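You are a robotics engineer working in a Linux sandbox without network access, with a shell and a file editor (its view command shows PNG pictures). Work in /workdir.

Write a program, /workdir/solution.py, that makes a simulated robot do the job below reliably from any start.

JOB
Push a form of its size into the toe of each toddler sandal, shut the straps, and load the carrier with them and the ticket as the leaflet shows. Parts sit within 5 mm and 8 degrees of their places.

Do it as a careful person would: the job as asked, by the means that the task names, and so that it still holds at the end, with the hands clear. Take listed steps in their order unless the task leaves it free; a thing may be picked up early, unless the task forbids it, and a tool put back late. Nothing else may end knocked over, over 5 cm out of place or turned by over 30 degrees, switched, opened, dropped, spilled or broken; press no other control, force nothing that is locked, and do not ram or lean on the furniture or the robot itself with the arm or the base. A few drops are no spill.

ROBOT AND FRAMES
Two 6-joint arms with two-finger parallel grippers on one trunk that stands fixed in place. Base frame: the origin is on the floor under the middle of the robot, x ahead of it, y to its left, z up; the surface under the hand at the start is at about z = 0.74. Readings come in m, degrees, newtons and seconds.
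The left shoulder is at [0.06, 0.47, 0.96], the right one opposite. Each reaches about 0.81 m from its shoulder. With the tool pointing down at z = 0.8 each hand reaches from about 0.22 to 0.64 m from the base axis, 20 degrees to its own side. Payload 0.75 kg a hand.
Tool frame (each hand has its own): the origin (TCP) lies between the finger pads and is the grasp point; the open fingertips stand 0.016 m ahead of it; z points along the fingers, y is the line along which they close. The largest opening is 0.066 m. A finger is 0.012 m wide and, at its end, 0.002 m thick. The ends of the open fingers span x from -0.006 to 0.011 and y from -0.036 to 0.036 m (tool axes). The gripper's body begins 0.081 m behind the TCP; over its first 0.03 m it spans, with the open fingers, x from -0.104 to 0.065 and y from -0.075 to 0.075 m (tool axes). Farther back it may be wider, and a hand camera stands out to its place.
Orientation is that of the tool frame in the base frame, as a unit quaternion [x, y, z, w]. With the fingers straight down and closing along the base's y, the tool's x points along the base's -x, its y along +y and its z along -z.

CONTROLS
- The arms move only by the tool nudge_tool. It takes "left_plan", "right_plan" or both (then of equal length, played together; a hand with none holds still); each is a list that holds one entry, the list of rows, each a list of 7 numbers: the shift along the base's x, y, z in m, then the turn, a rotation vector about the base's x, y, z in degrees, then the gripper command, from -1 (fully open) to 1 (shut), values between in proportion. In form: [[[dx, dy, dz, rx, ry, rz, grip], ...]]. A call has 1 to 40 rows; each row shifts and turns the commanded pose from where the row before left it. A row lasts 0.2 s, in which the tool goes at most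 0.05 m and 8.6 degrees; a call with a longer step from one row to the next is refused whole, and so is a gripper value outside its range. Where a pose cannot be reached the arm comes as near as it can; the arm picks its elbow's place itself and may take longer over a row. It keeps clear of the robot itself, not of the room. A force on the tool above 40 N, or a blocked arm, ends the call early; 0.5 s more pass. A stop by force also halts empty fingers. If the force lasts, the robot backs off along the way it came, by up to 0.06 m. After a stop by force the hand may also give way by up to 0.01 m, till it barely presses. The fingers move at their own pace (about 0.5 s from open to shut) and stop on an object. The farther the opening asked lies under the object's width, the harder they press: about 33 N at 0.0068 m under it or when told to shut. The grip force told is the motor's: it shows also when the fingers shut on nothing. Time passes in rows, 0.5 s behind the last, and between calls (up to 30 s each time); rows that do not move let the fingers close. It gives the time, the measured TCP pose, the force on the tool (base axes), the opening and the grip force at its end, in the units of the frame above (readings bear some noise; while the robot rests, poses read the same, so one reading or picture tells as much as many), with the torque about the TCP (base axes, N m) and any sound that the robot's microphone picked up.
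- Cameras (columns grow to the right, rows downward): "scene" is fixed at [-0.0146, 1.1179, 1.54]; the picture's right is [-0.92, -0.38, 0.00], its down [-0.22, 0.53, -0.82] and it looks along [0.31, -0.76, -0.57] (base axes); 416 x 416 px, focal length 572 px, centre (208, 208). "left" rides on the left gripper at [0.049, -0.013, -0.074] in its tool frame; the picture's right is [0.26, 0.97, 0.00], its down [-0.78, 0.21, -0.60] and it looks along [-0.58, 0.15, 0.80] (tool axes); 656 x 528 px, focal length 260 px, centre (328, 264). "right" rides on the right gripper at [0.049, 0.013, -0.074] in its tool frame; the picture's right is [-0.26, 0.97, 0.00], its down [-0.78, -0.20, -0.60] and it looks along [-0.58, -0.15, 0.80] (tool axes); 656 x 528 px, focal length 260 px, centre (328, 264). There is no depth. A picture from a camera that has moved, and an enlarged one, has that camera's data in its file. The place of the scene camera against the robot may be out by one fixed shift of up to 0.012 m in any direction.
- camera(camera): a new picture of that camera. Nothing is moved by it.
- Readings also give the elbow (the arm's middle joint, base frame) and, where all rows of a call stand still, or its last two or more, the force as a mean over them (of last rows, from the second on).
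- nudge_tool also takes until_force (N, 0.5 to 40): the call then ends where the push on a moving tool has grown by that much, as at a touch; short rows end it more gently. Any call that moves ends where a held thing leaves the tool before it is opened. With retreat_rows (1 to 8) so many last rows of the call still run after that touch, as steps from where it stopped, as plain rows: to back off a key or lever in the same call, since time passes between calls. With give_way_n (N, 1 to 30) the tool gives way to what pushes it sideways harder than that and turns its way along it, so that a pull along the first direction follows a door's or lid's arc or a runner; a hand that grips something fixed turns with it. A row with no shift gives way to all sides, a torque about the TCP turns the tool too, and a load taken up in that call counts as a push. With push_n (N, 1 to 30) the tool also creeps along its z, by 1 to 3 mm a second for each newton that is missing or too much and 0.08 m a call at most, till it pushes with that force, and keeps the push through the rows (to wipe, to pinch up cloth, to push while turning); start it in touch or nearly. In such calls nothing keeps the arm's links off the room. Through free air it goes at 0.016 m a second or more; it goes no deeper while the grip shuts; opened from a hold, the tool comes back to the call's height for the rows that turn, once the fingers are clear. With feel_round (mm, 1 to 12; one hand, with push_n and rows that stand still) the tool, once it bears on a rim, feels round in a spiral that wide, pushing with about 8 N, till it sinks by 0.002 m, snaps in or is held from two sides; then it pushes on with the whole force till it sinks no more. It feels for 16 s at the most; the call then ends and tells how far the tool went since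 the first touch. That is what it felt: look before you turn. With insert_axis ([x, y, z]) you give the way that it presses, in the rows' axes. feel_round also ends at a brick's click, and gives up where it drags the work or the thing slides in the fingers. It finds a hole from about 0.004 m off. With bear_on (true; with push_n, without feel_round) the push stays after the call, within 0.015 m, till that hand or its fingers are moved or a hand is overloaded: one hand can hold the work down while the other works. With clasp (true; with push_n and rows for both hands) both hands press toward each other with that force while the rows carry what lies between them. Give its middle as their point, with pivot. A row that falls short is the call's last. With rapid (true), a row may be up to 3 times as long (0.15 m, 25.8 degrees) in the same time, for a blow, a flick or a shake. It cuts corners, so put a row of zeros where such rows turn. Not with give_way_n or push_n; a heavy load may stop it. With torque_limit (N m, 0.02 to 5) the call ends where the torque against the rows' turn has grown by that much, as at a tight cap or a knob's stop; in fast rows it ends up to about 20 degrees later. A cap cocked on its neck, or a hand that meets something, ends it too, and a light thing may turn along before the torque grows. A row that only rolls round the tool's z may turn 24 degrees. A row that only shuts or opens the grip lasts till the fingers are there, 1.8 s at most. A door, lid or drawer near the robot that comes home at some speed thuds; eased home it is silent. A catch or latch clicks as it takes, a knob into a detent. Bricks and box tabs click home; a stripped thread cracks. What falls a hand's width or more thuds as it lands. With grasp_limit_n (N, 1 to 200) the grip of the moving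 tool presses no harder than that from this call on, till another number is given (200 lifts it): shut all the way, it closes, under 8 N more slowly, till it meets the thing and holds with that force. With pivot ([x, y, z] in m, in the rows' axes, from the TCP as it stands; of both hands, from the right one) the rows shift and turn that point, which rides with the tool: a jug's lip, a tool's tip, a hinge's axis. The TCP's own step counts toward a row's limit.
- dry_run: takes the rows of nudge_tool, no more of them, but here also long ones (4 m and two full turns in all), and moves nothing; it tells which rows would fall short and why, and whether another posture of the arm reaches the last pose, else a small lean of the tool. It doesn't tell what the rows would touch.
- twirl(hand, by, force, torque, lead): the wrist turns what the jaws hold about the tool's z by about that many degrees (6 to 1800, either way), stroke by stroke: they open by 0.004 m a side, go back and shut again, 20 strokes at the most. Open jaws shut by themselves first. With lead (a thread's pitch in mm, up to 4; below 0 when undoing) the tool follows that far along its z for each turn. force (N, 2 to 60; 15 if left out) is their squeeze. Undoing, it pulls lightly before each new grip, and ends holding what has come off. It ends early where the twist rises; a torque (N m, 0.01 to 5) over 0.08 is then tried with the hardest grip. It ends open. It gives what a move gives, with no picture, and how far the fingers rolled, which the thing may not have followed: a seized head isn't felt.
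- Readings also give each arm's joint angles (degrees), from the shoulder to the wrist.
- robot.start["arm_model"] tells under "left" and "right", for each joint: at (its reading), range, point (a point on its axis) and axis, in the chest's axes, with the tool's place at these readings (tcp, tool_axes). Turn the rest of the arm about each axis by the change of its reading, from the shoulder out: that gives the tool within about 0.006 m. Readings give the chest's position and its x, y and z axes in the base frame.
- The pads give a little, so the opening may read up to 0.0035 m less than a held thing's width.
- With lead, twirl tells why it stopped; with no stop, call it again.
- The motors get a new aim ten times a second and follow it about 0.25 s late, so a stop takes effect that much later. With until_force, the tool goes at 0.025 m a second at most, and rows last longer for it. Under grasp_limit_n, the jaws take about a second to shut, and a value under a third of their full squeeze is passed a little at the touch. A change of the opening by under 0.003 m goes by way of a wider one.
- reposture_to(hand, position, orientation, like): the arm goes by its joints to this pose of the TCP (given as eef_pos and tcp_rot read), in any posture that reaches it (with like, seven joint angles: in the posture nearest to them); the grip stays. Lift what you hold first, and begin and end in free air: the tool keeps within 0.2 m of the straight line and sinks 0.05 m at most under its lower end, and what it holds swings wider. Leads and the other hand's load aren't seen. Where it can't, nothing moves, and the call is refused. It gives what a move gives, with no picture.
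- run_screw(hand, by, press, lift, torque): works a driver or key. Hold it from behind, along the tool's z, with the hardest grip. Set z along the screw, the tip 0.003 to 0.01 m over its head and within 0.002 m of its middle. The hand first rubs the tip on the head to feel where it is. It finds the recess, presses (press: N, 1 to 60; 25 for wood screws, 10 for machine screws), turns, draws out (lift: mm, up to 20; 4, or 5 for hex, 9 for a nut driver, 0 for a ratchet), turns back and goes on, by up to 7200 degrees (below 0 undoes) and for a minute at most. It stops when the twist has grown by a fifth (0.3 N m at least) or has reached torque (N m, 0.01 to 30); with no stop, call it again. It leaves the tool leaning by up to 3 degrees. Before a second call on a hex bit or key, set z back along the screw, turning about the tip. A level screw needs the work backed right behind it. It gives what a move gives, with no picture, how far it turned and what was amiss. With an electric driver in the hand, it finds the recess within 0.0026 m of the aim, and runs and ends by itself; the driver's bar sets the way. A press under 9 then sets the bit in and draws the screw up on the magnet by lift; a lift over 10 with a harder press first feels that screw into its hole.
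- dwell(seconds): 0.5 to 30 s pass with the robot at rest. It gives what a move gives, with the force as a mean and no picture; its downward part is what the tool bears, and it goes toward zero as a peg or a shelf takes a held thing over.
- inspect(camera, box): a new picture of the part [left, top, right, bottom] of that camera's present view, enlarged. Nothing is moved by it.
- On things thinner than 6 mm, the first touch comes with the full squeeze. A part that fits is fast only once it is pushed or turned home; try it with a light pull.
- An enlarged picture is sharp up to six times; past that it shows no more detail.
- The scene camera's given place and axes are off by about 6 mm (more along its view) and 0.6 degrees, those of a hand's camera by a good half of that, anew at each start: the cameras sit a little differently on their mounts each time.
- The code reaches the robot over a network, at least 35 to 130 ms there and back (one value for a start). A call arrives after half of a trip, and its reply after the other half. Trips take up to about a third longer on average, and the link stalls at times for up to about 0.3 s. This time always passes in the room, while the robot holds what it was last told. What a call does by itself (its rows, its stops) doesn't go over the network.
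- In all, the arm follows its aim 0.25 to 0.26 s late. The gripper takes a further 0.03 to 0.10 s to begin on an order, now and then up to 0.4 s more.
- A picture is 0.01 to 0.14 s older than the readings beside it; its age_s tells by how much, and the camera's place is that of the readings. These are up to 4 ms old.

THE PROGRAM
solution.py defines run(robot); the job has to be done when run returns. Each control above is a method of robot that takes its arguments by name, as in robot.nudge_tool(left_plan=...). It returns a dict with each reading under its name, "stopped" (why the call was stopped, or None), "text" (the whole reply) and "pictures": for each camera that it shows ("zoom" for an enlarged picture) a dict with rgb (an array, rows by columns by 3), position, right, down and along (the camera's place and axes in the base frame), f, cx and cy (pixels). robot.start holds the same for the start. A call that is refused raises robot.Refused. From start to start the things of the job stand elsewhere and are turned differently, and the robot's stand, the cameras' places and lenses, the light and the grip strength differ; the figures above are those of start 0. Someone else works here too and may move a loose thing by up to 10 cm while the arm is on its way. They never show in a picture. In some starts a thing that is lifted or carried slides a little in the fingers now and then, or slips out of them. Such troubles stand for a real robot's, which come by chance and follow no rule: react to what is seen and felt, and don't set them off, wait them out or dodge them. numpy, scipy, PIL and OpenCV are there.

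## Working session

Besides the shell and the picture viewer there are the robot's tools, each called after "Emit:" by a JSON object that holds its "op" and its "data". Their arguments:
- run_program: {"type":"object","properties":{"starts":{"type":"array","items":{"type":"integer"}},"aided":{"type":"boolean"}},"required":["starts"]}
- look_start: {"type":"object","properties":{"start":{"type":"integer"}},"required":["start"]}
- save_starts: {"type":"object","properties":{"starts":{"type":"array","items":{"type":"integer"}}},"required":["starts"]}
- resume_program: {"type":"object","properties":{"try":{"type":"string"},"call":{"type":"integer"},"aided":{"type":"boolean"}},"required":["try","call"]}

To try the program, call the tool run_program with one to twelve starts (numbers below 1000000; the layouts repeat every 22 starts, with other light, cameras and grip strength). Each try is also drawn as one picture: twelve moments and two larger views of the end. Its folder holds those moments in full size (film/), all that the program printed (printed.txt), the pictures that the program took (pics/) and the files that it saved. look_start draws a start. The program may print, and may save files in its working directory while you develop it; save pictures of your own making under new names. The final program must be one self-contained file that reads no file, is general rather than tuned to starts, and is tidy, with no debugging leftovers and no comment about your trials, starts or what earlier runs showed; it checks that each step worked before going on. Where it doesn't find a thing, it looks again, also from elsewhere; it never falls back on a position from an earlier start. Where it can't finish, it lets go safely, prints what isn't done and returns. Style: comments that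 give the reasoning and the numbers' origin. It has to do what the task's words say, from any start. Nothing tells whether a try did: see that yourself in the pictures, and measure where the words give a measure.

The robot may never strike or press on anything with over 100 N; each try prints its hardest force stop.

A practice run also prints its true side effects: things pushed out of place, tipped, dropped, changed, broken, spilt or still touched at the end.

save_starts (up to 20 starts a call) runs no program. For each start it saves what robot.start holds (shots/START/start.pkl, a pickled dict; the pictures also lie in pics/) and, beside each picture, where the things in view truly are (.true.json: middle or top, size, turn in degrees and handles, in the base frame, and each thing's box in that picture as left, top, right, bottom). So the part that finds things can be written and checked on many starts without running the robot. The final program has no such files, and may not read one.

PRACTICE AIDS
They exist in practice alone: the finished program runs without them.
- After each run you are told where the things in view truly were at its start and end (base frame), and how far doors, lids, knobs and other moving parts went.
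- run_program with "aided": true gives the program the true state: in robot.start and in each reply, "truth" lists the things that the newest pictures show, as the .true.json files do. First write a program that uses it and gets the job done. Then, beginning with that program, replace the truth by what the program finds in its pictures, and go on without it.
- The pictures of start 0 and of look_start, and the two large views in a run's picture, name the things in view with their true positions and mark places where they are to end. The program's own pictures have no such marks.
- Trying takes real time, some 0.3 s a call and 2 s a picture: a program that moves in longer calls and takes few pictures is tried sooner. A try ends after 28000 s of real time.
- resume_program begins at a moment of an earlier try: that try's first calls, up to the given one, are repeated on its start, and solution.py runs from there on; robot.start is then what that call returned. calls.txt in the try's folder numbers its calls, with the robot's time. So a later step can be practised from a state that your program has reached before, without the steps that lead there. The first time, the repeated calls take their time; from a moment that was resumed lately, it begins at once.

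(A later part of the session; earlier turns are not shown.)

View /workdir/tmp/m.png

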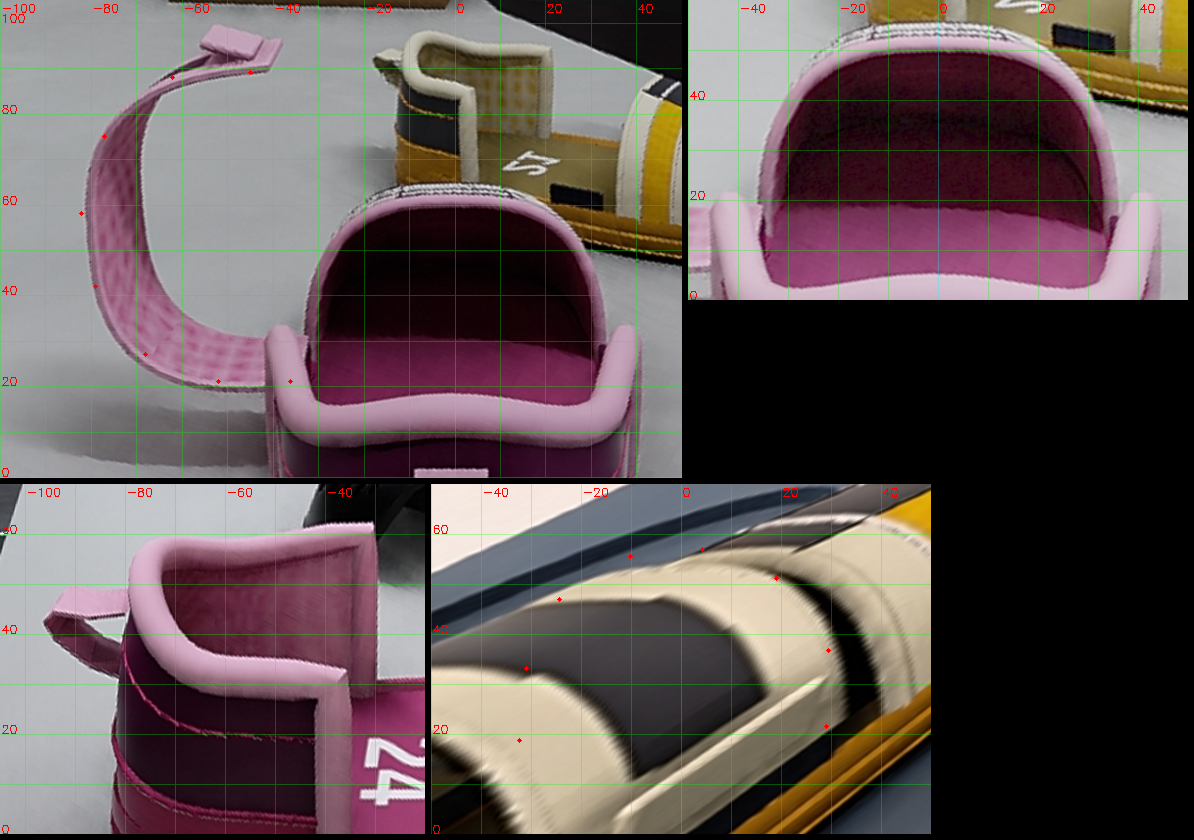

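```bash
cd /workdir && ls . src dev runs | head -120 && cat mk.sh && cat src/p1_geometry.py src/p2_arm.py
```

```text
.:
__pycache__
chk.py
dev
mk.sh
mont.py
pics
runs
shots
solution.py
src
start0
tab.py
tmp

dev:
ba.py
base0.py
carve.py
devlib.py
e1.py
e10.py
e2.py
e3.py
e4.py
e5.py
e6.py
e7.py
e8.py
e9.py
errm.py
fitshape.py
fitshape2.py
fitshape3.py
fitshape4.py
fitshape5.py
fitshape6.py
fr.py
fr2.py
fr3.py
fr4.py
fr5.py
lay.py
lay2.py
lib.py
recal.py
sh.py
t1.py
t2.py
t3.py
t4.py
vw.py

runs:
002_start1
004_start0
005_start0
006_start8
007_start1
007_start8
008_start8
009_start8
010_start8
011_start8
012_start8
013_start8
014_start8
015_start8
016_start1
016_start8
017_start8
018_start30
018_start52
018_start8
019_start30
x11

src:
p1_geometry.py
p2_arm.py
p3_view.py
p4_shapes.py
p5_fit.py
#!/bin/bash
cd /workdir; cat src/p*.py dev/devlib.py dev/$1.py > solution.py; cat src/p*.py dev/devlib.py > dev/lib.py; python3 -m py_compile solution.py
import itertools

import cv2
import numpy as np
from scipy.interpolate import CubicSpline
from scipy.optimize import least_squares
from scipy.spatial.transform import Rotation

DEG = np.pi / 180
MM = 0.001
TABLE = 0.74


class Failed(Exception):
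    """A step did not work out; the message says which."""


# ---------------------------------------------------------------- geometry

def rot(axis, angle):
    """Rotation about the x (0), y (1) or z (2) axis."""
    c, s = np.cos(angle), np.sin(angle)
    i, j = (axis + 1) % 3, (axis + 2) % 3
    R = np.eye(3)
    R[i, i], R[i, j], R[j, i], R[j, j] = c, -s, s, c
    return R


def exp_rot(vector):
    return cv2.Rodrigues(np.asarray(vector, float))[0]


def log_rot(R):
    return Rotation.from_matrix(R).as_rotvec()


def frame(position=(0, 0, 0), R=np.eye(3)):
    T = np.eye(4)
    T[:3, :3], T[:3, 3] = R, position
    return T


def small_motion(x):
    """Pose from a shift and a rotation vector."""
    return frame(x[:3], exp_rot(x[3:6]))


def flat(x, y, yaw, z=TABLE):
    """Pose of a thing that stands level."""
    return frame((x, y, z), rot(2, yaw))


def inv(T):
    return frame(-T[:3, 3] @ T[:3, :3], T[:3, :3].T)


def apply(T, points):
    return np.asarray(points) @ T[:3, :3].T + T[:3, 3]


def shifted(T, shift):
    """The pose moved along the base's axes."""
    return frame(shift) @ T


def raised(T, height):
    return shifted(T, (0, 0, height))


def yaw_of(T):
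    return np.arctan2(T[1, 0], T[0, 0])


def wrap(angle):
    return (angle + np.pi) % (2 * np.pi) - np.pi


def gap(A, B):
    """Distance and angle between two poses."""
    cosine = (np.sum(A[:3, :3] * B[:3, :3]) - 1) / 2
    return np.linalg.norm(A[:3, 3] - B[:3, 3]), np.arccos(np.clip(cosine, -1, 1))


def difference(A, B):
    """Shift and rotation vector from B to A, in the base's axes."""
    return np.r_[A[:3, 3] - B[:3, 3], log_rot(A[:3, :3] @ B[:3, :3].T)]


def between(A, B, share):
    turn = log_rot(B[:3, :3] @ A[:3, :3].T)
    return frame(A[:3, 3] + share * (B[:3, 3] - A[:3, 3]), exp_rot(share * turn) @ A[:3, :3])


def unit(v):
    return v / np.maximum(np.linalg.norm(v, axis=-1, keepdims=True), 1e-12)


def pointing(heading, lean=0.0, side=0.0):
    """Tool orientation: fingers down, closing across `heading`, which is the way the hand's camera faces.

    The fingertips are then swung by `lean` toward the heading and by `side` to the left of it.
    """
    return rot(2, heading) @ rot(0, side) @ rot(1, np.pi - lean)


def resample(points, step, closed=True):
    """Evenly spaced points along a polyline."""
    line = np.vstack([points, points[:1]]) if closed else np.asarray(points)
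    length = np.r_[0, np.cumsum(np.linalg.norm(np.diff(line, axis=0), axis=1))]
    at = np.linspace(0, length[-1], max(int(length[-1] / step), 2) + 1)
    at = at[:-1] if closed else at
    return np.stack([np.interp(at, length, column) for column in line.T], axis=1)


def at_height(points, z):
    return np.c_[points[:, :2], np.broadcast_to(z, len(points))]


# ---------------------------------------------------------------- the arms

# Link sizes, worked out from robot.start["arm_model"]; the upper arm is cranked.
UPPER_ARM, CRANK, FOREARM, HAND = 0.30585, 11.23 * DEG, 0.3, 0.1997
JOINTS = [0, 1, 3, 4, 5, 6]         # the third of the seven readings is a dummy
# Working range of the joints: some degrees inside their stops, and away from the straight
# elbow and the straight wrist, where small steps of the tool need large ones of the joints.
JOINT_LOW = np.array([-120, -60, 22, -150, 10, -168]) * DEG
JOINT_HIGH = np.array([120, 68, 145, 150, 120, 168]) * DEG
# Expected size of the errors that calibration solves for, in the order of Arm.errors:
# joint zeros, camera shift and turn on its mount, shift and tilt of the arm's foot.
ERROR_SIZES = np.r_[np.array([1.5, 1.5, 1.5, 4, 2, 2]) * DEG, [4 * MM] * 3, [0.4 * DEG] * 3,
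                    [5 * MM] * 3, [0.4 * DEG] * 2]
# The joints are soft: they sag under the arm's weight (per N m) and stick inside a band
# (at no load, and per N m). Measured by stepping each joint to and fro in free air.
SAG = np.array([0, 0.17, 0.095, 0.65, 0.35, 0]) * DEG
STICK = np.array([0.2, 0.6, 0.57, 0.1, 0.22, 0.28]) * DEG
STICK_PER_LOAD = np.array([0, 0.085, 0, 0, 0, 0]) * DEG
SCATTER = np.repeat([0.8 * MM, 0.2 * DEG], 3)       # of the tool's pose, when all that is made up for
ROW_SHIFT, ROW_TURN = 0.049, 8.4 * DEG      # just inside what one row may do
FULL_OPENING = 0.066


class Arm:
    """One arm: calibrated kinematics, and moves that make up for sag and friction.

    Poses are true tool poses in the table's frame; joint angles are as the motors read them.
    """

    def __init__(self, robot, name):
        self.robot, self.name, self.reply = robot, name, robot.start
        self.side = 1 if name == "left" else -1
        model = robot.start["arm_model"][name]
        self.shoulder = np.add(robot.start["chest position"], model["point"][1])
        self.errors = np.zeros(len(ERROR_SIZES))
        self.joints = np.array(model["at"])[JOINTS] * DEG
        self.mount = inv(self.ideal_pose(self.joints)) @ stated_camera_pose(robot.start["pictures"][name])
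        self.wanted = self.joints.copy()
        self.command = self.ideal_pose(self.joints - SAG * self.weight_torques(self.joints))
        self.slack = np.zeros(6)            # the side of its friction band that each joint is on, -1 to 1
        self.stick = STICK.copy()
        # Covariance of the errors of the two things that are learnt on the way: command and stick.
        self.doubt = np.diag(np.r_[5 * SCATTER, [0.1 * DEG] * 6] ** 2)
        self.grip = -1.0
        self.whites = []                    # the table's colour in this hand's pictures

    # -- kinematics

    def links(self, q):
        """Elbow, wrist and the orientations of shoulder, forearm, wrist and tool."""
        s = -self.side
        turret = rot(2, s * q[0])
        elbow = self.shoulder + UPPER_ARM * turret @ rot(1, q[1] + CRANK)[:, 2]
        forearm = turret @ rot(1, q[1] + q[2]) @ rot(2, s * q[3])
        tool = forearm @ rot(1, q[4]) @ rot(2, s * q[5])
        return elbow, elbow + FOREARM * forearm[:, 2], turret, forearm, tool

    def ideal_pose(self, q):
        _, wrist, _, _, tool = self.links(q)
        return frame(wrist + HAND * tool[:, 2], tool)

    def ideal_joints(self, T):
        """Inverse of ideal_pose with the elbow up; None when out of reach."""
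        s = -self.side
        x, y, z = T[:3, 3] - HAND * T[:3, 2] - self.shoulder
        cosine = (x * x + y * y + z * z - UPPER_ARM ** 2 - FOREARM ** 2) / (2 * UPPER_ARM * FOREARM)
        if abs(cosine) > 1:
            return None
        bend, azimuth = np.arccos(cosine), np.arctan2(y, x)
        upper = np.arctan2(np.hypot(x, y), z) - np.arctan2(FOREARM * np.sin(bend), UPPER_ARM + FOREARM * cosine)
        M = (rot(2, azimuth) @ rot(1, upper + bend)).T @ T[:3, :3]
        return np.array([s * azimuth, upper - CRANK, bend + CRANK, s * np.arctan2(M[1, 2], M[0, 2]),
                         np.arccos(np.clip(M[2, 2], -1, 1)), s * np.arctan2(M[2, 1], -M[2, 0])])

    def foot(self, errors):
        tilt = exp_rot([errors[15], errors[16], 0])
        return frame(self.shoulder + errors[12:15] - tilt @ self.shoulder, tilt)

    def tool_pose(self, q, errors=None):
        errors = self.errors if errors is None else errors
        return self.foot(errors) @ self.ideal_pose(q + errors[:6])

    def camera_mount(self, errors=None):
        errors = self.errors if errors is None else errors
        return frame(self.mount[:3, 3] + errors[6:9], exp_rot(errors[9:12]) @ self.mount[:3, :3])

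    def camera_pose(self, q, errors=None):
        return self.tool_pose(q, errors) @ self.camera_mount(errors)

    def solve(self, T, margin=0.0):
        """Joint readings that put the tool at T, or None if that is outside the working range."""
        q = self.ideal_joints(inv(self.foot(self.errors)) @ T)
        if q is None:
            return None
        q -= self.errors[:6]
        return q if np.all(q > JOINT_LOW + margin) and np.all(q < JOINT_HIGH - margin) else None

    def weight_torques(self, q):
        """Gravity's torque on each joint, from rough link masses (the scale is absorbed in SAG)."""
        elbow, wrist, turret, forearm, tool = self.links(q)
        hand = (0.9, wrist + tool @ (-0.01, 0, 0.09))
        lower = (0.75, elbow + 0.6 * (wrist - elbow))
        upper = (0.8, self.shoulder + 0.7 * (elbow - self.shoulder))

        def about(axis, point, *loads):
            lever = sum(mass * (centre - point) for mass, centre in loads)
            return 9.81 * (axis[1] * lever[0] - axis[0] * lever[1])

        return np.array([0, about(turret[:, 1], self.shoulder, upper, lower, hand),
                         about(turret[:, 1], elbow, lower, hand), about(-self.side * forearm[:, 2], wrist, hand),
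                         about(forearm[:, 1], wrist, hand), 0])

    # -- readings

    @property
    def pose(self):
        return self.tool_pose(self.joints)

    @property
    def goal(self):
        """Where the last move was meant to end."""
        return self.tool_pose(self.wanted)

    @property
    def opening(self):
        return self.reply[self.name + "_opening"]

    def take_reading(self, reply):
        self.reply = reply
        coarse = np.array(reply[self.name + "_joint angles"])[JOINTS] * DEG
        # The position is told more finely than the joint angles, so the angles are worked back from it.
        q = self.ideal_joints(frame(reply[self.name + "_eef_pos"], self.ideal_pose(coarse)[:3, :3]))
        self.joints = q if q is not None and np.abs(q - coarse).max() < 1 * DEG else coarse

    # -- moves

    def send(self, commands, **options):
        """Play commanded poses, one a row, split where a row would be too long."""
        rows, last = [], self.command
        for T in commands:
            shift, turn = T[:3, 3] - last[:3, 3], log_rot(T[:3, :3] @ last[:3, :3].T)
            parts = int(max(np.linalg.norm(shift) / ROW_SHIFT, np.linalg.norm(turn) / ROW_TURN)) + 1
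            rows += [[*(shift / parts).tolist(), *(turn / parts / DEG).tolist(), self.grip]] * parts
            last = T
        self.command = last
        for first in range(0, len(rows), 40):
            reply = self.robot.nudge_tool(**{self.name + "_plan": [rows[first:first + 40]]}, **options)
            self.take_reading(reply)
            if reply["stopped"]:
                self.rebase()
                raise Failed(f"the {self.name} arm was stopped: {reply['stopped']}")

    def rebase(self):
        """After a stop the robot holds about the pose that it reads; the next free move tells how nearly."""
        self.command = self.ideal_pose(self.joints)
        self.wanted, self.slack = self.joints.copy(), np.zeros(6)
        self.doubt[:6, :6] += np.diag((15 * SCATTER) ** 2)

    def lead(self, q):
        """The joint command that brings the joints to q: ahead by the sag and by the friction band."""
        load = self.weight_torques(q)
        return q - SAG * load + self.slack * (self.stick + STICK_PER_LOAD * np.abs(load))

    def follow(self, path, free=True, trim=0.0, **options):
        """Run through joint angles, one set a row. In free air the lag that is left over is learnt."""
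        commands, last = [], self.joints
        for q in path:
            self.slack = np.clip(self.slack + (q - last) / (0.04 * DEG), -1, 1)
            commands.append(self.ideal_pose(self.lead(q) + trim))
            last = q
        self.wanted = last
        self.send(commands + commands[-1:], **options)
        if free:
            self.learn()

    def learn(self):
        """One step of a Kalman filter on the tool's miss, which errors of command and stick add up to."""
        wanted = self.ideal_pose(self.wanted)
        per_joint = [difference(self.ideal_pose(self.wanted + 1e-4 * step), wanted) / 1e-4 for step in np.eye(6)]
        slopes = np.c_[np.eye(6), -np.transpose(per_joint) * self.slack]
        self.doubt[:6, :6] += np.diag((0.2 * SCATTER) ** 2)
        spread = slopes @ self.doubt @ slopes.T + np.diag(SCATTER ** 2)
        miss = difference(self.ideal_pose(self.joints), wanted)
        if miss @ np.linalg.solve(spread, miss) < 60:       # a larger miss means that something was touched
            gain = self.doubt @ slopes.T @ np.linalg.inv(spread)
            x = gain @ miss
            self.command = frame(self.command[:3, 3] + x[:3], exp_rot(x[3:6]) @ self.command[:3, :3])
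            self.stick += x[6:]
            self.doubt -= gain @ slopes @ self.doubt
        else:
            self.doubt[:6, :6] += np.diag(SCATTER ** 2)

    def settle(self, tolerance, tries=6):
        """Close in on the goal until the tool is within the tolerance."""
        for _ in range(tries):
            distance, angle = gap(self.pose, self.goal)
            if distance < tolerance and angle < 12 * tolerance:
                break
            if distance > 0.007:        # far more than the scatter: pushing on would lean on something
                raise Failed(f"something is in the way of the {self.name} hand")
            unexplained = self.ideal_joints(self.command) - self.lead(self.joints)
            self.follow([self.wanted], free=False, trim=0.7 * unexplained)

    def straight_path(self, poses, step):
        path, last = [], self.goal
        for T in poses:
            distance, angle = gap(last, T)
            count = int(max(distance / step, angle / min(8 * step, 7 * DEG))) + 1
            path += [self.solve(between(last, T, (k + 1) / count), -1.5 * DEG) for k in range(count)]
            last = T
        if any(q is None for q in path):
            raise Failed(f"the {self.name} arm cannot reach along its way")
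        return path

    def move(self, *poses, step=0.02, tolerance=None, free=True):
        """Straight lines through the poses, `step` metres a row."""
        self.follow(self.straight_path(poses, step), free)
        if tolerance:
            self.settle(tolerance)

    def joint_path(self, start, end, step=0.035):
        """Joint angles blended from start to end, easing in and out."""
        swing = np.abs(end - start)
        count = int(max(swing @ (0.6, 0.6, 0.4, 0.15, 0.2, 0) / step, np.linalg.norm(swing[2:]) / (6.5 * DEG))) + 3
        speeds = np.minimum(np.minimum(np.arange(count), np.arange(count)[::-1]) + 1, 3)
        return [start + share * (end - start) for share in np.cumsum(speeds) / speeds.sum()]

    def set_opening(self, opening, **options):
        self.grip = float(np.clip(1 - 2 * opening / FULL_OPENING, -1, 1))
        self.send([self.command] * 3, **options)
```

```bash
cd /workdir && cat src/p3_view.py src/p4_shapes.py src/p5_fit.py
```

```text
# ---------------------------------------------------------------- pictures

def stated_camera_pose(picture):
    axes = np.c_[picture["right"], picture["down"], picture["along"]]
    return frame(picture["position"], Rotation.from_matrix(axes).as_matrix())


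class View:
    """A hand camera's picture, balanced so that the table is (1, 1, 1), with the joint angles it was taken at."""

    def __init__(self, arm, picture, wide):
        self.arm, self.opening = arm, arm.opening
        self.joints = arm.ideal_joints(stated_camera_pose(picture) @ inv(arm.mount))
        self.focal, self.centre = picture["f"], np.array([picture["cx"], picture["cy"]])
        rgb = picture["rgb"].astype(np.float32)
        if wide:
            arm.whites.append(table_colour(rgb))
        self.image = rgb / np.median(arm.whites, axis=0).astype(np.float32)
        self.size = np.array(rgb.shape[1::-1])
        self.pose = arm.camera_pose(self.joints)
        self.tool = arm.tool_pose(self.joints)
        self.fingers = finger_mask(self)

    def project(self, points, pose=None):
        local = apply(inv(self.pose if pose is None else pose), points)
        return local[..., :2] / np.maximum(local[..., 2:], 0.005) * self.focal + self.centre

    def on_plane(self, pixels, z):
        """Where the rays through the pixels meet the level plane at height z."""
        rays = np.c_[(pixels - self.centre) / self.focal, np.ones(len(pixels))] @ self.pose[:3, :3].T
        return self.pose[:3, 3] + rays * (z - self.pose[2, 3]) / np.minimum(rays[:, 2:], -1e-3)


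def table_colour(rgb):
    """The typical colour of the bright, nearly grey pixels."""
    pixels = rgb[::4, ::4].reshape(-1, 3)
    level = pixels.mean(axis=1)
    greyish = np.ptp(pixels, axis=1) < 0.22 * level
    if greyish.sum() < 50:
        return np.float32([190, 190, 190])
    return np.median(pixels[greyish & (level >= 0.75 * np.percentile(level[greyish], 97))], axis=0)


def sample(image, pixels):
    """Bilinear values at a two-dimensional array of pixel positions; NaN outside the picture."""
    at = pixels.astype(np.float32) - 0.5
    return cv2.remap(image, at[..., 0], at[..., 1], cv2.INTER_LINEAR,
                     borderMode=cv2.BORDER_CONSTANT, borderValue=(np.nan,) * 4)


def blueness(image):
    return (image[..., 2] - image[..., 0]) / (image.mean(axis=-1) + 0.1)


def find_edges(view, pixels, normals, reach, inside, outside):
    """Along each normal, the strongest change of colour with `inside` colour before and `outside` colour after it.

    Returns the offsets in pixels and which of them were found.
    """
    steps = np.arange(-round(reach) - 3.5, round(reach) + 3.6, 0.5)
    colours = sample(view.image, pixels[:, None] + steps[:, None] * normals[:, None])
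    change = colours[:, 9:-5] - colours[:, 5:-9]
    # Changes of hue count more than those of brightness, which shadows cause too.
    strength = np.sqrt(np.sum(change ** 2, axis=-1) + 12 * np.var(change, axis=-1))
    score = np.nan_to_num(strength * (inside(colours[:, :-14]) & outside(colours[:, 14:])))
    best = np.clip(score.argmax(axis=1), 1, score.shape[1] - 2)
    before, peak, after = (strength[np.arange(len(best)), best + k] for k in (-1, 0, 1))
    offsets = steps[7:-7][best] + 0.25 * np.clip((before - after) / np.minimum(before - 2 * peak + after, -1e-6), -2, 2)
    found = (score.max(axis=1) > 0.1) & (peak >= before) & (peak >= after) & np.isfinite(offsets)
    return offsets, found


# ---------------------------------------------------------------- the carrier

# The carrier's frame: origin on the table under its middle, x toward the toes, y toward pocket 24 L.
PLATE_HALF, PLATE_CORNER, PLATE_TOP = np.array([0.108, 0.21]), 0.012, 0.012


def plate_outline():
    quarter = np.linspace(0, np.pi / 2, 8)
    arcs = [(PLATE_HALF - PLATE_CORNER) * sign + PLATE_CORNER * np.c_[np.cos(quarter + k * np.pi / 2),
                                                                      np.sin(quarter + k * np.pi / 2)]
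            for k, sign in enumerate([(1, 1), (-1, 1), (-1, -1), (1, -1)])]
    points = resample(np.vstack(arcs), 0.005)
    along = unit(np.roll(points, -1, axis=0) - np.roll(points, 1, axis=0))
    return at_height(points, 0), at_height(along, 0), at_height(along[:, ::-1] * (1, -1), 0)


def is_plate(colours):
    return (blueness(colours) > 0.14) & (colours[..., 1] > colours[..., 0])


def is_table(colours):
    level = colours.mean(axis=-1)
    return (level > 0.55) & (np.ptp(colours, axis=-1) < 0.16 * level)


def brightness(colours):
    return colours.mean(axis=-1)


def rough_carrier_pose(view):
    """The carrier from the largest blue patch; None unless all of it is in the picture."""
    smooth = cv2.GaussianBlur(view.image, (0, 0), 1.2)
    blue = (is_plate(smooth) & (brightness(smooth) > 0.22)).astype(np.uint8)
    outlines, _ = cv2.findContours(cv2.morphologyEx(blue, cv2.MORPH_OPEN, np.ones((5, 5), np.uint8)),
                                   cv2.RETR_EXTERNAL, cv2.CHAIN_APPROX_NONE)
    if not outlines:
        return None
    outline = view.on_plane(max(outlines, key=cv2.contourArea)[:, 0] + 0.5, TABLE + PLATE_TOP)
    (x, y), sides, angle = cv2.minAreaRect(outline[:, :2].astype(np.float32))
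    # Before calibration the camera's tilt can stretch the plate by about a fifth.
    if np.abs(np.sort(sides) / (2 * PLATE_HALF) - 1).max() > 0.25:
        return None
    return flat(x, y, (angle + (90 if sides[0] > sides[1] else 0)) * DEG)


def fit_plate(view, carrier, reaches):
    """The camera's pose in the carrier's frame, from the plate's outline.

    Returns that pose and a matrix that turns an error of it into standard deviations,
    or None if too little of the outline fits.
    """
    base, along, outward = plate_outline()
    guess = inv(carrier) @ view.pose
    x = np.zeros(6)
    for reach in reaches:
        camera = guess @ small_motion(x)
        # Where the plate's side faces the camera, the silhouette is its lower edge.
        hidden = np.sum((camera[:3, 3] - base) * outward, axis=1) < 0
        points = at_height(base, PLATE_TOP * hidden)
        pixels = view.project(points, camera)
        normals = unit(view.project(points + MM * along, camera) - pixels)[:, ::-1] * (1, -1)
        normals *= np.sign(np.sum(normals * (view.project(points + MM * outward, camera) - pixels), axis=1))[:, None]
        offsets, found = find_edges(view, pixels, normals, reach, is_plate, is_table)
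        if found.sum() < 40:
            return None
        points, normals, edges = points[found], normals[found], (pixels + offsets[:, None] * normals)[found]

        def misfit(x):
            off = np.sum((view.project(points, guess @ small_motion(x)) - edges) * normals, axis=1)
            return np.r_[off, x * reach / 6 / np.repeat([0.03, 0.1], 3)]

        fit = least_squares(misfit, x, loss="cauchy", f_scale=reach / 6, x_scale=0.01)
        x = fit.x
    good = np.abs(fit.fun[:-6]) < 0.7
    if good.sum() < 40 or good.mean() < 0.7:
        return None
    # Neighbouring edge points err alike, so each counts as 0.5 px; the arm model itself is good to 0.2 mm and 0.06 degrees.
    spread = 0.5 ** 2 * np.linalg.inv(fit.jac.T @ fit.jac) + np.diag(np.repeat([0.2 * MM, 0.06 * DEG], 3) ** 2)
    return guess @ small_motion(x), np.linalg.inv(np.linalg.cholesky(spread))


def adjust(arms, sightings, carriers):
    """Solve for both arms' errors and the carrier's places so that all sightings of it agree.

    A sighting is (arm, joint angles, index into carriers, camera pose in the carrier's frame, weight).
    Updates arms and carriers in place and returns each sighting's misfit in standard deviations.
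    """
    count = len(ERROR_SIZES)

    def unpack(x):
        errors = {arm: x[k * count:(k + 1) * count] * ERROR_SIZES for k, arm in enumerate(arms)}
        return errors, [flat(*place) for place in x[len(arms) * count:].reshape(-1, 3) * 0.01]

    def misfits(x):
        errors, places = unpack(x)
        rows = []
        for arm, joints, index, seen, weight in sightings:
            off = inv(places[index] @ seen) @ arm.camera_pose(joints, errors[arm])
            rows.append(weight @ np.r_[off[:3, 3], cv2.Rodrigues(off[:3, :3])[0][:, 0]])
        return np.array(rows)

    start = np.r_[np.concatenate([arm.errors / ERROR_SIZES for arm in arms]),
                  np.ravel([(T[0, 3], T[1, 3], yaw_of(T)) for T in carriers]) / 0.01]
    x = least_squares(lambda x: np.r_[misfits(x).ravel(), x[:len(arms) * count]], start, method="lm").x
    errors, carriers[:] = unpack(x)
    for arm in arms:
        arm.errors = errors[arm]
    return np.linalg.norm(misfits(x), axis=1) / np.sqrt(6)


# ---------------------------------------------------------------- shapes

# Things are modelled as unions of convex parts. The numbers (mm) were fitted to outlines in
# calibrated close-ups of size 24; size 21 is the same shape, scaled by the ratio of the lengths.
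SCALE = {24: 1.0, 21: 0.895}
FOOTBED = 12.5
BALL = unit(np.array([p for p in itertools.product((-1.0, 0.0, 1.0), repeat=3) if any(p)]))


def rounded(first, last, count, *fullness):
    """An arc of the unit circle, squared off the more the farther `fullness` is above 2."""
    angles = np.linspace(first, last, count) * DEG
    arc = np.c_[np.cos(angles), np.sin(angles)]
    return np.sign(arc) * np.abs(arc) ** (2 / np.array(fullness))


def mirrored(points):
    return np.vstack([points, points[::-1] * (1, -1, 1)])


def dome(rim, heights, arch, base):
    """Copies of an arch, stood on the points (x, half width) of a rim."""
    return np.array([(x, width * y, base + height * z) for (x, width), height in zip(rim, heights) for y, z in arch])


def box(x, y, z):
    return np.array(list(itertools.product(x, y, z)), float)


# The padded edge of the heel wall, from its front end to the middle of the back.
COLLAR = CubicSpline(range(-3, 4), [(-35.5, 33.4, 46.2), (-58.3, 27.2, 45.3), (-70.5, 17.8, 48.1), (-75.7, 0, 54.6),
                                    (-70.5, -17.8, 48.1), (-58.3, -27.2, 45.3), (-35.5, -33.4, 46.2)])
VAMP_EDGE = 23.6


def sandal_parts(size, foot):
    """Sole, toe cap and three pieces of the heel wall. x points to the toe; foot is 1 for left and -1 for right."""
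    rim = np.r_[rounded(0, 90, 15, 3.2, 2.7) * (61.5, 36.2), rounded(95, 180, 15, 2.7, 2.85) * (101.3, 36.2)] + (19.9, 0)
    sole = mirrored(np.vstack([at_height(rim, 0.6), at_height(rim, 13.6)]))
    cap = rounded(0, 90, 12, 3.2, 2.7)
    heights = (36.8 - 11.2 * cap[:, 0]) * cap[:, 1] ** 0.7
    toe = dome(cap * (57.2, 35.5) + (VAMP_EDGE, 0), heights, rounded(0, 180, 13, 3.65, 2.2), 13.6)
    top = COLLAR(np.linspace(-3, 3, 13))
    bottom = at_height(top * (1.113, 0.98, 1) + (4.1, 0, 0), 16.6)
    heel = [(np.r_[top[k:k + 5], bottom[k:k + 5]][:, None] + 3 * BALL).reshape(-1, 3) for k in (0, 4, 8)]
    for part in sole, toe:      # the toe is drawn toward the inner side
        part[:, 1] -= foot * 4.8 * np.clip((part[:, 0] - 19) / 62.4, 0, 1) ** 2.35
    return [part * SCALE[size] * MM for part in (sole, toe, *heel)]


# The strap is a stiff band on a hinge at the sandal's inner side; its line is given across the sandal, as it stands open.
HINGE, STRAP_OPEN, STRAP_EDGES = np.array([36.0, 21.0]), 95 * DEG, (-2.0, 19.5)
STRAP_LINE = np.array([(36, 21), (52, 21), (68, 27), (79, 42), (82, 58), (77, 75), (62, 88), (45, 89)])


def strap_points(size, foot, angle, line=STRAP_LINE):
    """Points of the strap's middle line, with the strap open by this angle."""
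    across = (line - HINGE) @ rot(2, STRAP_OPEN - angle)[:2, :2].T + HINGE
    return np.c_[np.full(len(line), np.mean(STRAP_EDGES)), across * (-foot, 1)] * SCALE[size] * MM


def strap_parts(size, foot, angle):
    line = strap_points(size, foot, angle)
    edges = box(np.subtract(STRAP_EDGES, np.mean(STRAP_EDGES)) * SCALE[size], (-1, 1), (-1, 1)) * MM
    return [(line[k:k + 2, None] + edges).reshape(-1, 3) for k in range(len(line) - 1)]


FORM_HALF_LENGTH, FORM_HEIGHT = 37.5, 34.5


def form_parts(size):
    """A form is one shell: x points to its nose, and its open rear leans back to the lip."""
    nose = rounded(0, 90, 12, 2.2)
    arch = np.array([(1, 0), (0.61, 0.65), (0.48, 0.85), (0.31, 0.96), (0, 1)])
    arch = np.r_[arch, arch[-2::-1] * (-1, 1)]
    front = dome(nose * (43.5, 25.6) - (6, 0), (29.4 - 6.6 * nose[:, 0]) * nose[:, 1] ** 0.62, arch, 0)
    rear = np.c_[-20.4 - 17.1 * arch[:, 1], arch * (25.6, FORM_HEIGHT)]
    return [np.vstack([front, rear]) * SCALE[size] * MM]


# A finger's cross-section (mm, tool axes) by the height above the TCP, measured in side views:
# height, least x, greatest x, inner face and outer face from half the opening.
FINGER = np.array([(-16, -4, 8, 0, 2), (0, -10, 11, 1.4, 8.5), (20, -19, 16, 3, 19.5), (30, -23, 19, 4, 25),
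                   (45, -30, 27, 5, 27), (70, -30, 27, 5, 27)], float)


def finger_parts(opening):
    points = np.vstack([box((x0, x1), (inner, outer), [-h]) for h, x0, x1, inner, outer in FINGER]) * MM
    return [(points + (0, opening / 2, 0)) * (1, side, 1) for side in (1, -1)]


# ---------------------------------------------------------------- fitting outlines

def hull_of(view, points):
    return cv2.convexHull(view.project(points).astype(np.float32))[:, 0]


def covered(view, parts, grow=0):
    """Mask of the pixels that convex parts (given in the table's frame) cover."""
    mask = np.zeros(view.size[::-1], np.uint8)
    for part in parts:
        hull = np.round(hull_of(view, part).clip(-2e4, 2e4) - 0.5).astype(np.int32)
        cv2.fillConvexPoly(mask, hull, 1)
        if grow:
            cv2.polylines(mask, [hull], True, 1, 2 * grow)
    return mask


def lookup(mask, pixels, beyond=1):
    """The mask's values at the pixels, and `beyond` outside the picture."""
    at = np.floor(pixels).astype(int)
    inside = np.all((at >= 0) & (at < mask.shape[::-1]), axis=1)
    values = np.full(len(at), beyond, mask.dtype)
    values[inside] = mask[at[inside, 1], at[inside, 0]]
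    return values


def finger_mask(view):
    pieces = [apply(view.tool, finger[k:k + 8]) for finger in finger_parts(view.opening) for k in range(0, 20, 4)]
    return covered(view, pieces, grow=int(view.focal / 80))


def outline(view, parts, spacing):
    """Points on the silhouette of a union of convex parts, their pixels and the outward normals."""
    points, normals = [], []
    for part in parts:
        pixels = view.project(part).astype(np.float32)
        corners = cv2.convexHull(pixels, returnPoints=False)[:, 0]
        following = np.roll(corners, -1)
        sides = pixels[following] - pixels[corners]
        ends = np.r_[0, np.cumsum(np.linalg.norm(sides, axis=1))]
        at = np.arange(spacing / 2, min(ends[-1], 3000 * spacing), spacing)
        k = np.searchsorted(ends, at) - 1
        share = ((at - ends[k]) / (ends[k + 1] - ends[k]))[:, None]
        points.append((1 - share) * part[corners[k]] + share * part[following[k]])
        normals.append(unit(sides[k])[:, ::-1] * (1, -1))
    points, normals = np.vstack(points), np.vstack(normals)
    pixels = view.project(points)
    free = lookup(covered(view, parts), pixels + 3 * normals) == 0
    return points[free], pixels[free], normals[free]


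ON_TABLE = np.array([0.03, 0.03, 1e-5, 1e-5, 1e-5, 0.5])


def fit_outline(views, parts, pose, colours, reaches, freedom=ON_TABLE, about=None, hiding=()):
    """Move a shape until its silhouette lies on the edges in the views.

    colours: tests for the thing's colour and its background's. reaches: how far (mm) to search in each round.
    freedom: how far the thing may be off along and round the axes of the frame `about` (its own by default).
    hiding: convex parts of other things that may cover it.
    Returns the pose, the share of the visible outline that fits, and that outline's length.
    """
    about = pose if about is None else about
    masks = [view.fingers | covered(view, hiding, grow=int(view.focal / 100)) for view in views]
    x = np.zeros(6)
    for reach in reaches:
        motion = about @ small_motion(x) @ inv(about)
        placed = [apply(motion @ pose, part) for part in parts]
        rows, visible = [], 0
        for view, mask in zip(views, masks):
            pixel = np.linalg.norm(view.pose[:3, 3] - (motion @ pose)[:3, 3]) / view.focal
            points, pixels, normals = outline(view, placed, max(2 * MM / pixel, 2))
            seen = lookup(mask, pixels) == 0
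            if not seen.any():
                continue
            visible += seen.sum()
            points, pixels, normals = points[seen], pixels[seen], normals[seen]
            offsets, found = find_edges(view, pixels, normals, max(reach * MM / pixel, 1.5), *colours)
            # An edge and the camera span a plane, in which the shape's point should lie.
            edges = (pixels + offsets[:, None] * normals - view.centre)[found] / view.focal
            planes = unit(np.c_[normals[found], -np.sum(edges * normals[found], axis=1)]) @ view.pose[:3, :3].T
            noise = np.hypot(0.4 * MM, 0.4 * pixel)       # the shapes' error, and the edges'
            rows.append(np.c_[apply(inv(motion @ about), points[found]), planes @ about[:3, :3],
                              planes @ (view.pose[:3, 3] - about[:3, 3]), np.full(len(planes), noise)])
        rows = np.vstack(rows + [np.zeros((0, 8))])
        if len(rows) < 8:
            return pose, 0.0, 0.0
        points, planes, levels, noise = rows[:, :3], rows[:, 3:6], rows[:, 6], rows[:, 7]
        for _ in range(5):
            turned = points @ exp_rot(x[3:]).T
            misfit = np.sum((turned + x[:3]) * planes, axis=1) - levels
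            # Neighbouring points err alike, so that about ten of them count as one.
            weights = 0.1 / (noise ** 2 + (0.15 * reach * MM) ** 2) / (1 + (misfit / (noise + 0.15 * reach * MM)) ** 2)
            slopes = np.c_[planes, np.cross(turned, planes)]
            x = x - np.linalg.solve(slopes.T * weights @ slopes + np.diag(freedom ** -2.0),
                                    slopes.T @ (weights * misfit) + x / freedom ** 2)
    share = np.sum(np.abs(misfit) < 2.5 * noise) / visible
    return about @ small_motion(x) @ inv(about) @ pose, share, visible * 2 * MM


def pinkness(colours):
    return (colours[..., 0] - colours[..., 1]) / (brightness(colours) + 0.1)


def is_pink(colours):
    return (pinkness(colours) > 0.08) & (colours[..., 2] > colours[..., 1])


def is_yellow(colours):
    return (blueness(colours) < -0.08) & (colours[..., 1] - colours[..., 2] > 0.6 * (colours[..., 0] - colours[..., 1]))


def is_dark(colours):
    return brightness(colours) < 0.36


def is_ground(colours):
    """Table or plate, out of deep shadow."""
    return (brightness(colours) > 0.3) & (pinkness(colours) < 0.06) & (blueness(colours) > -0.06)


SANDAL_COLOUR = {24: is_pink, 21: is_yellow}
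```

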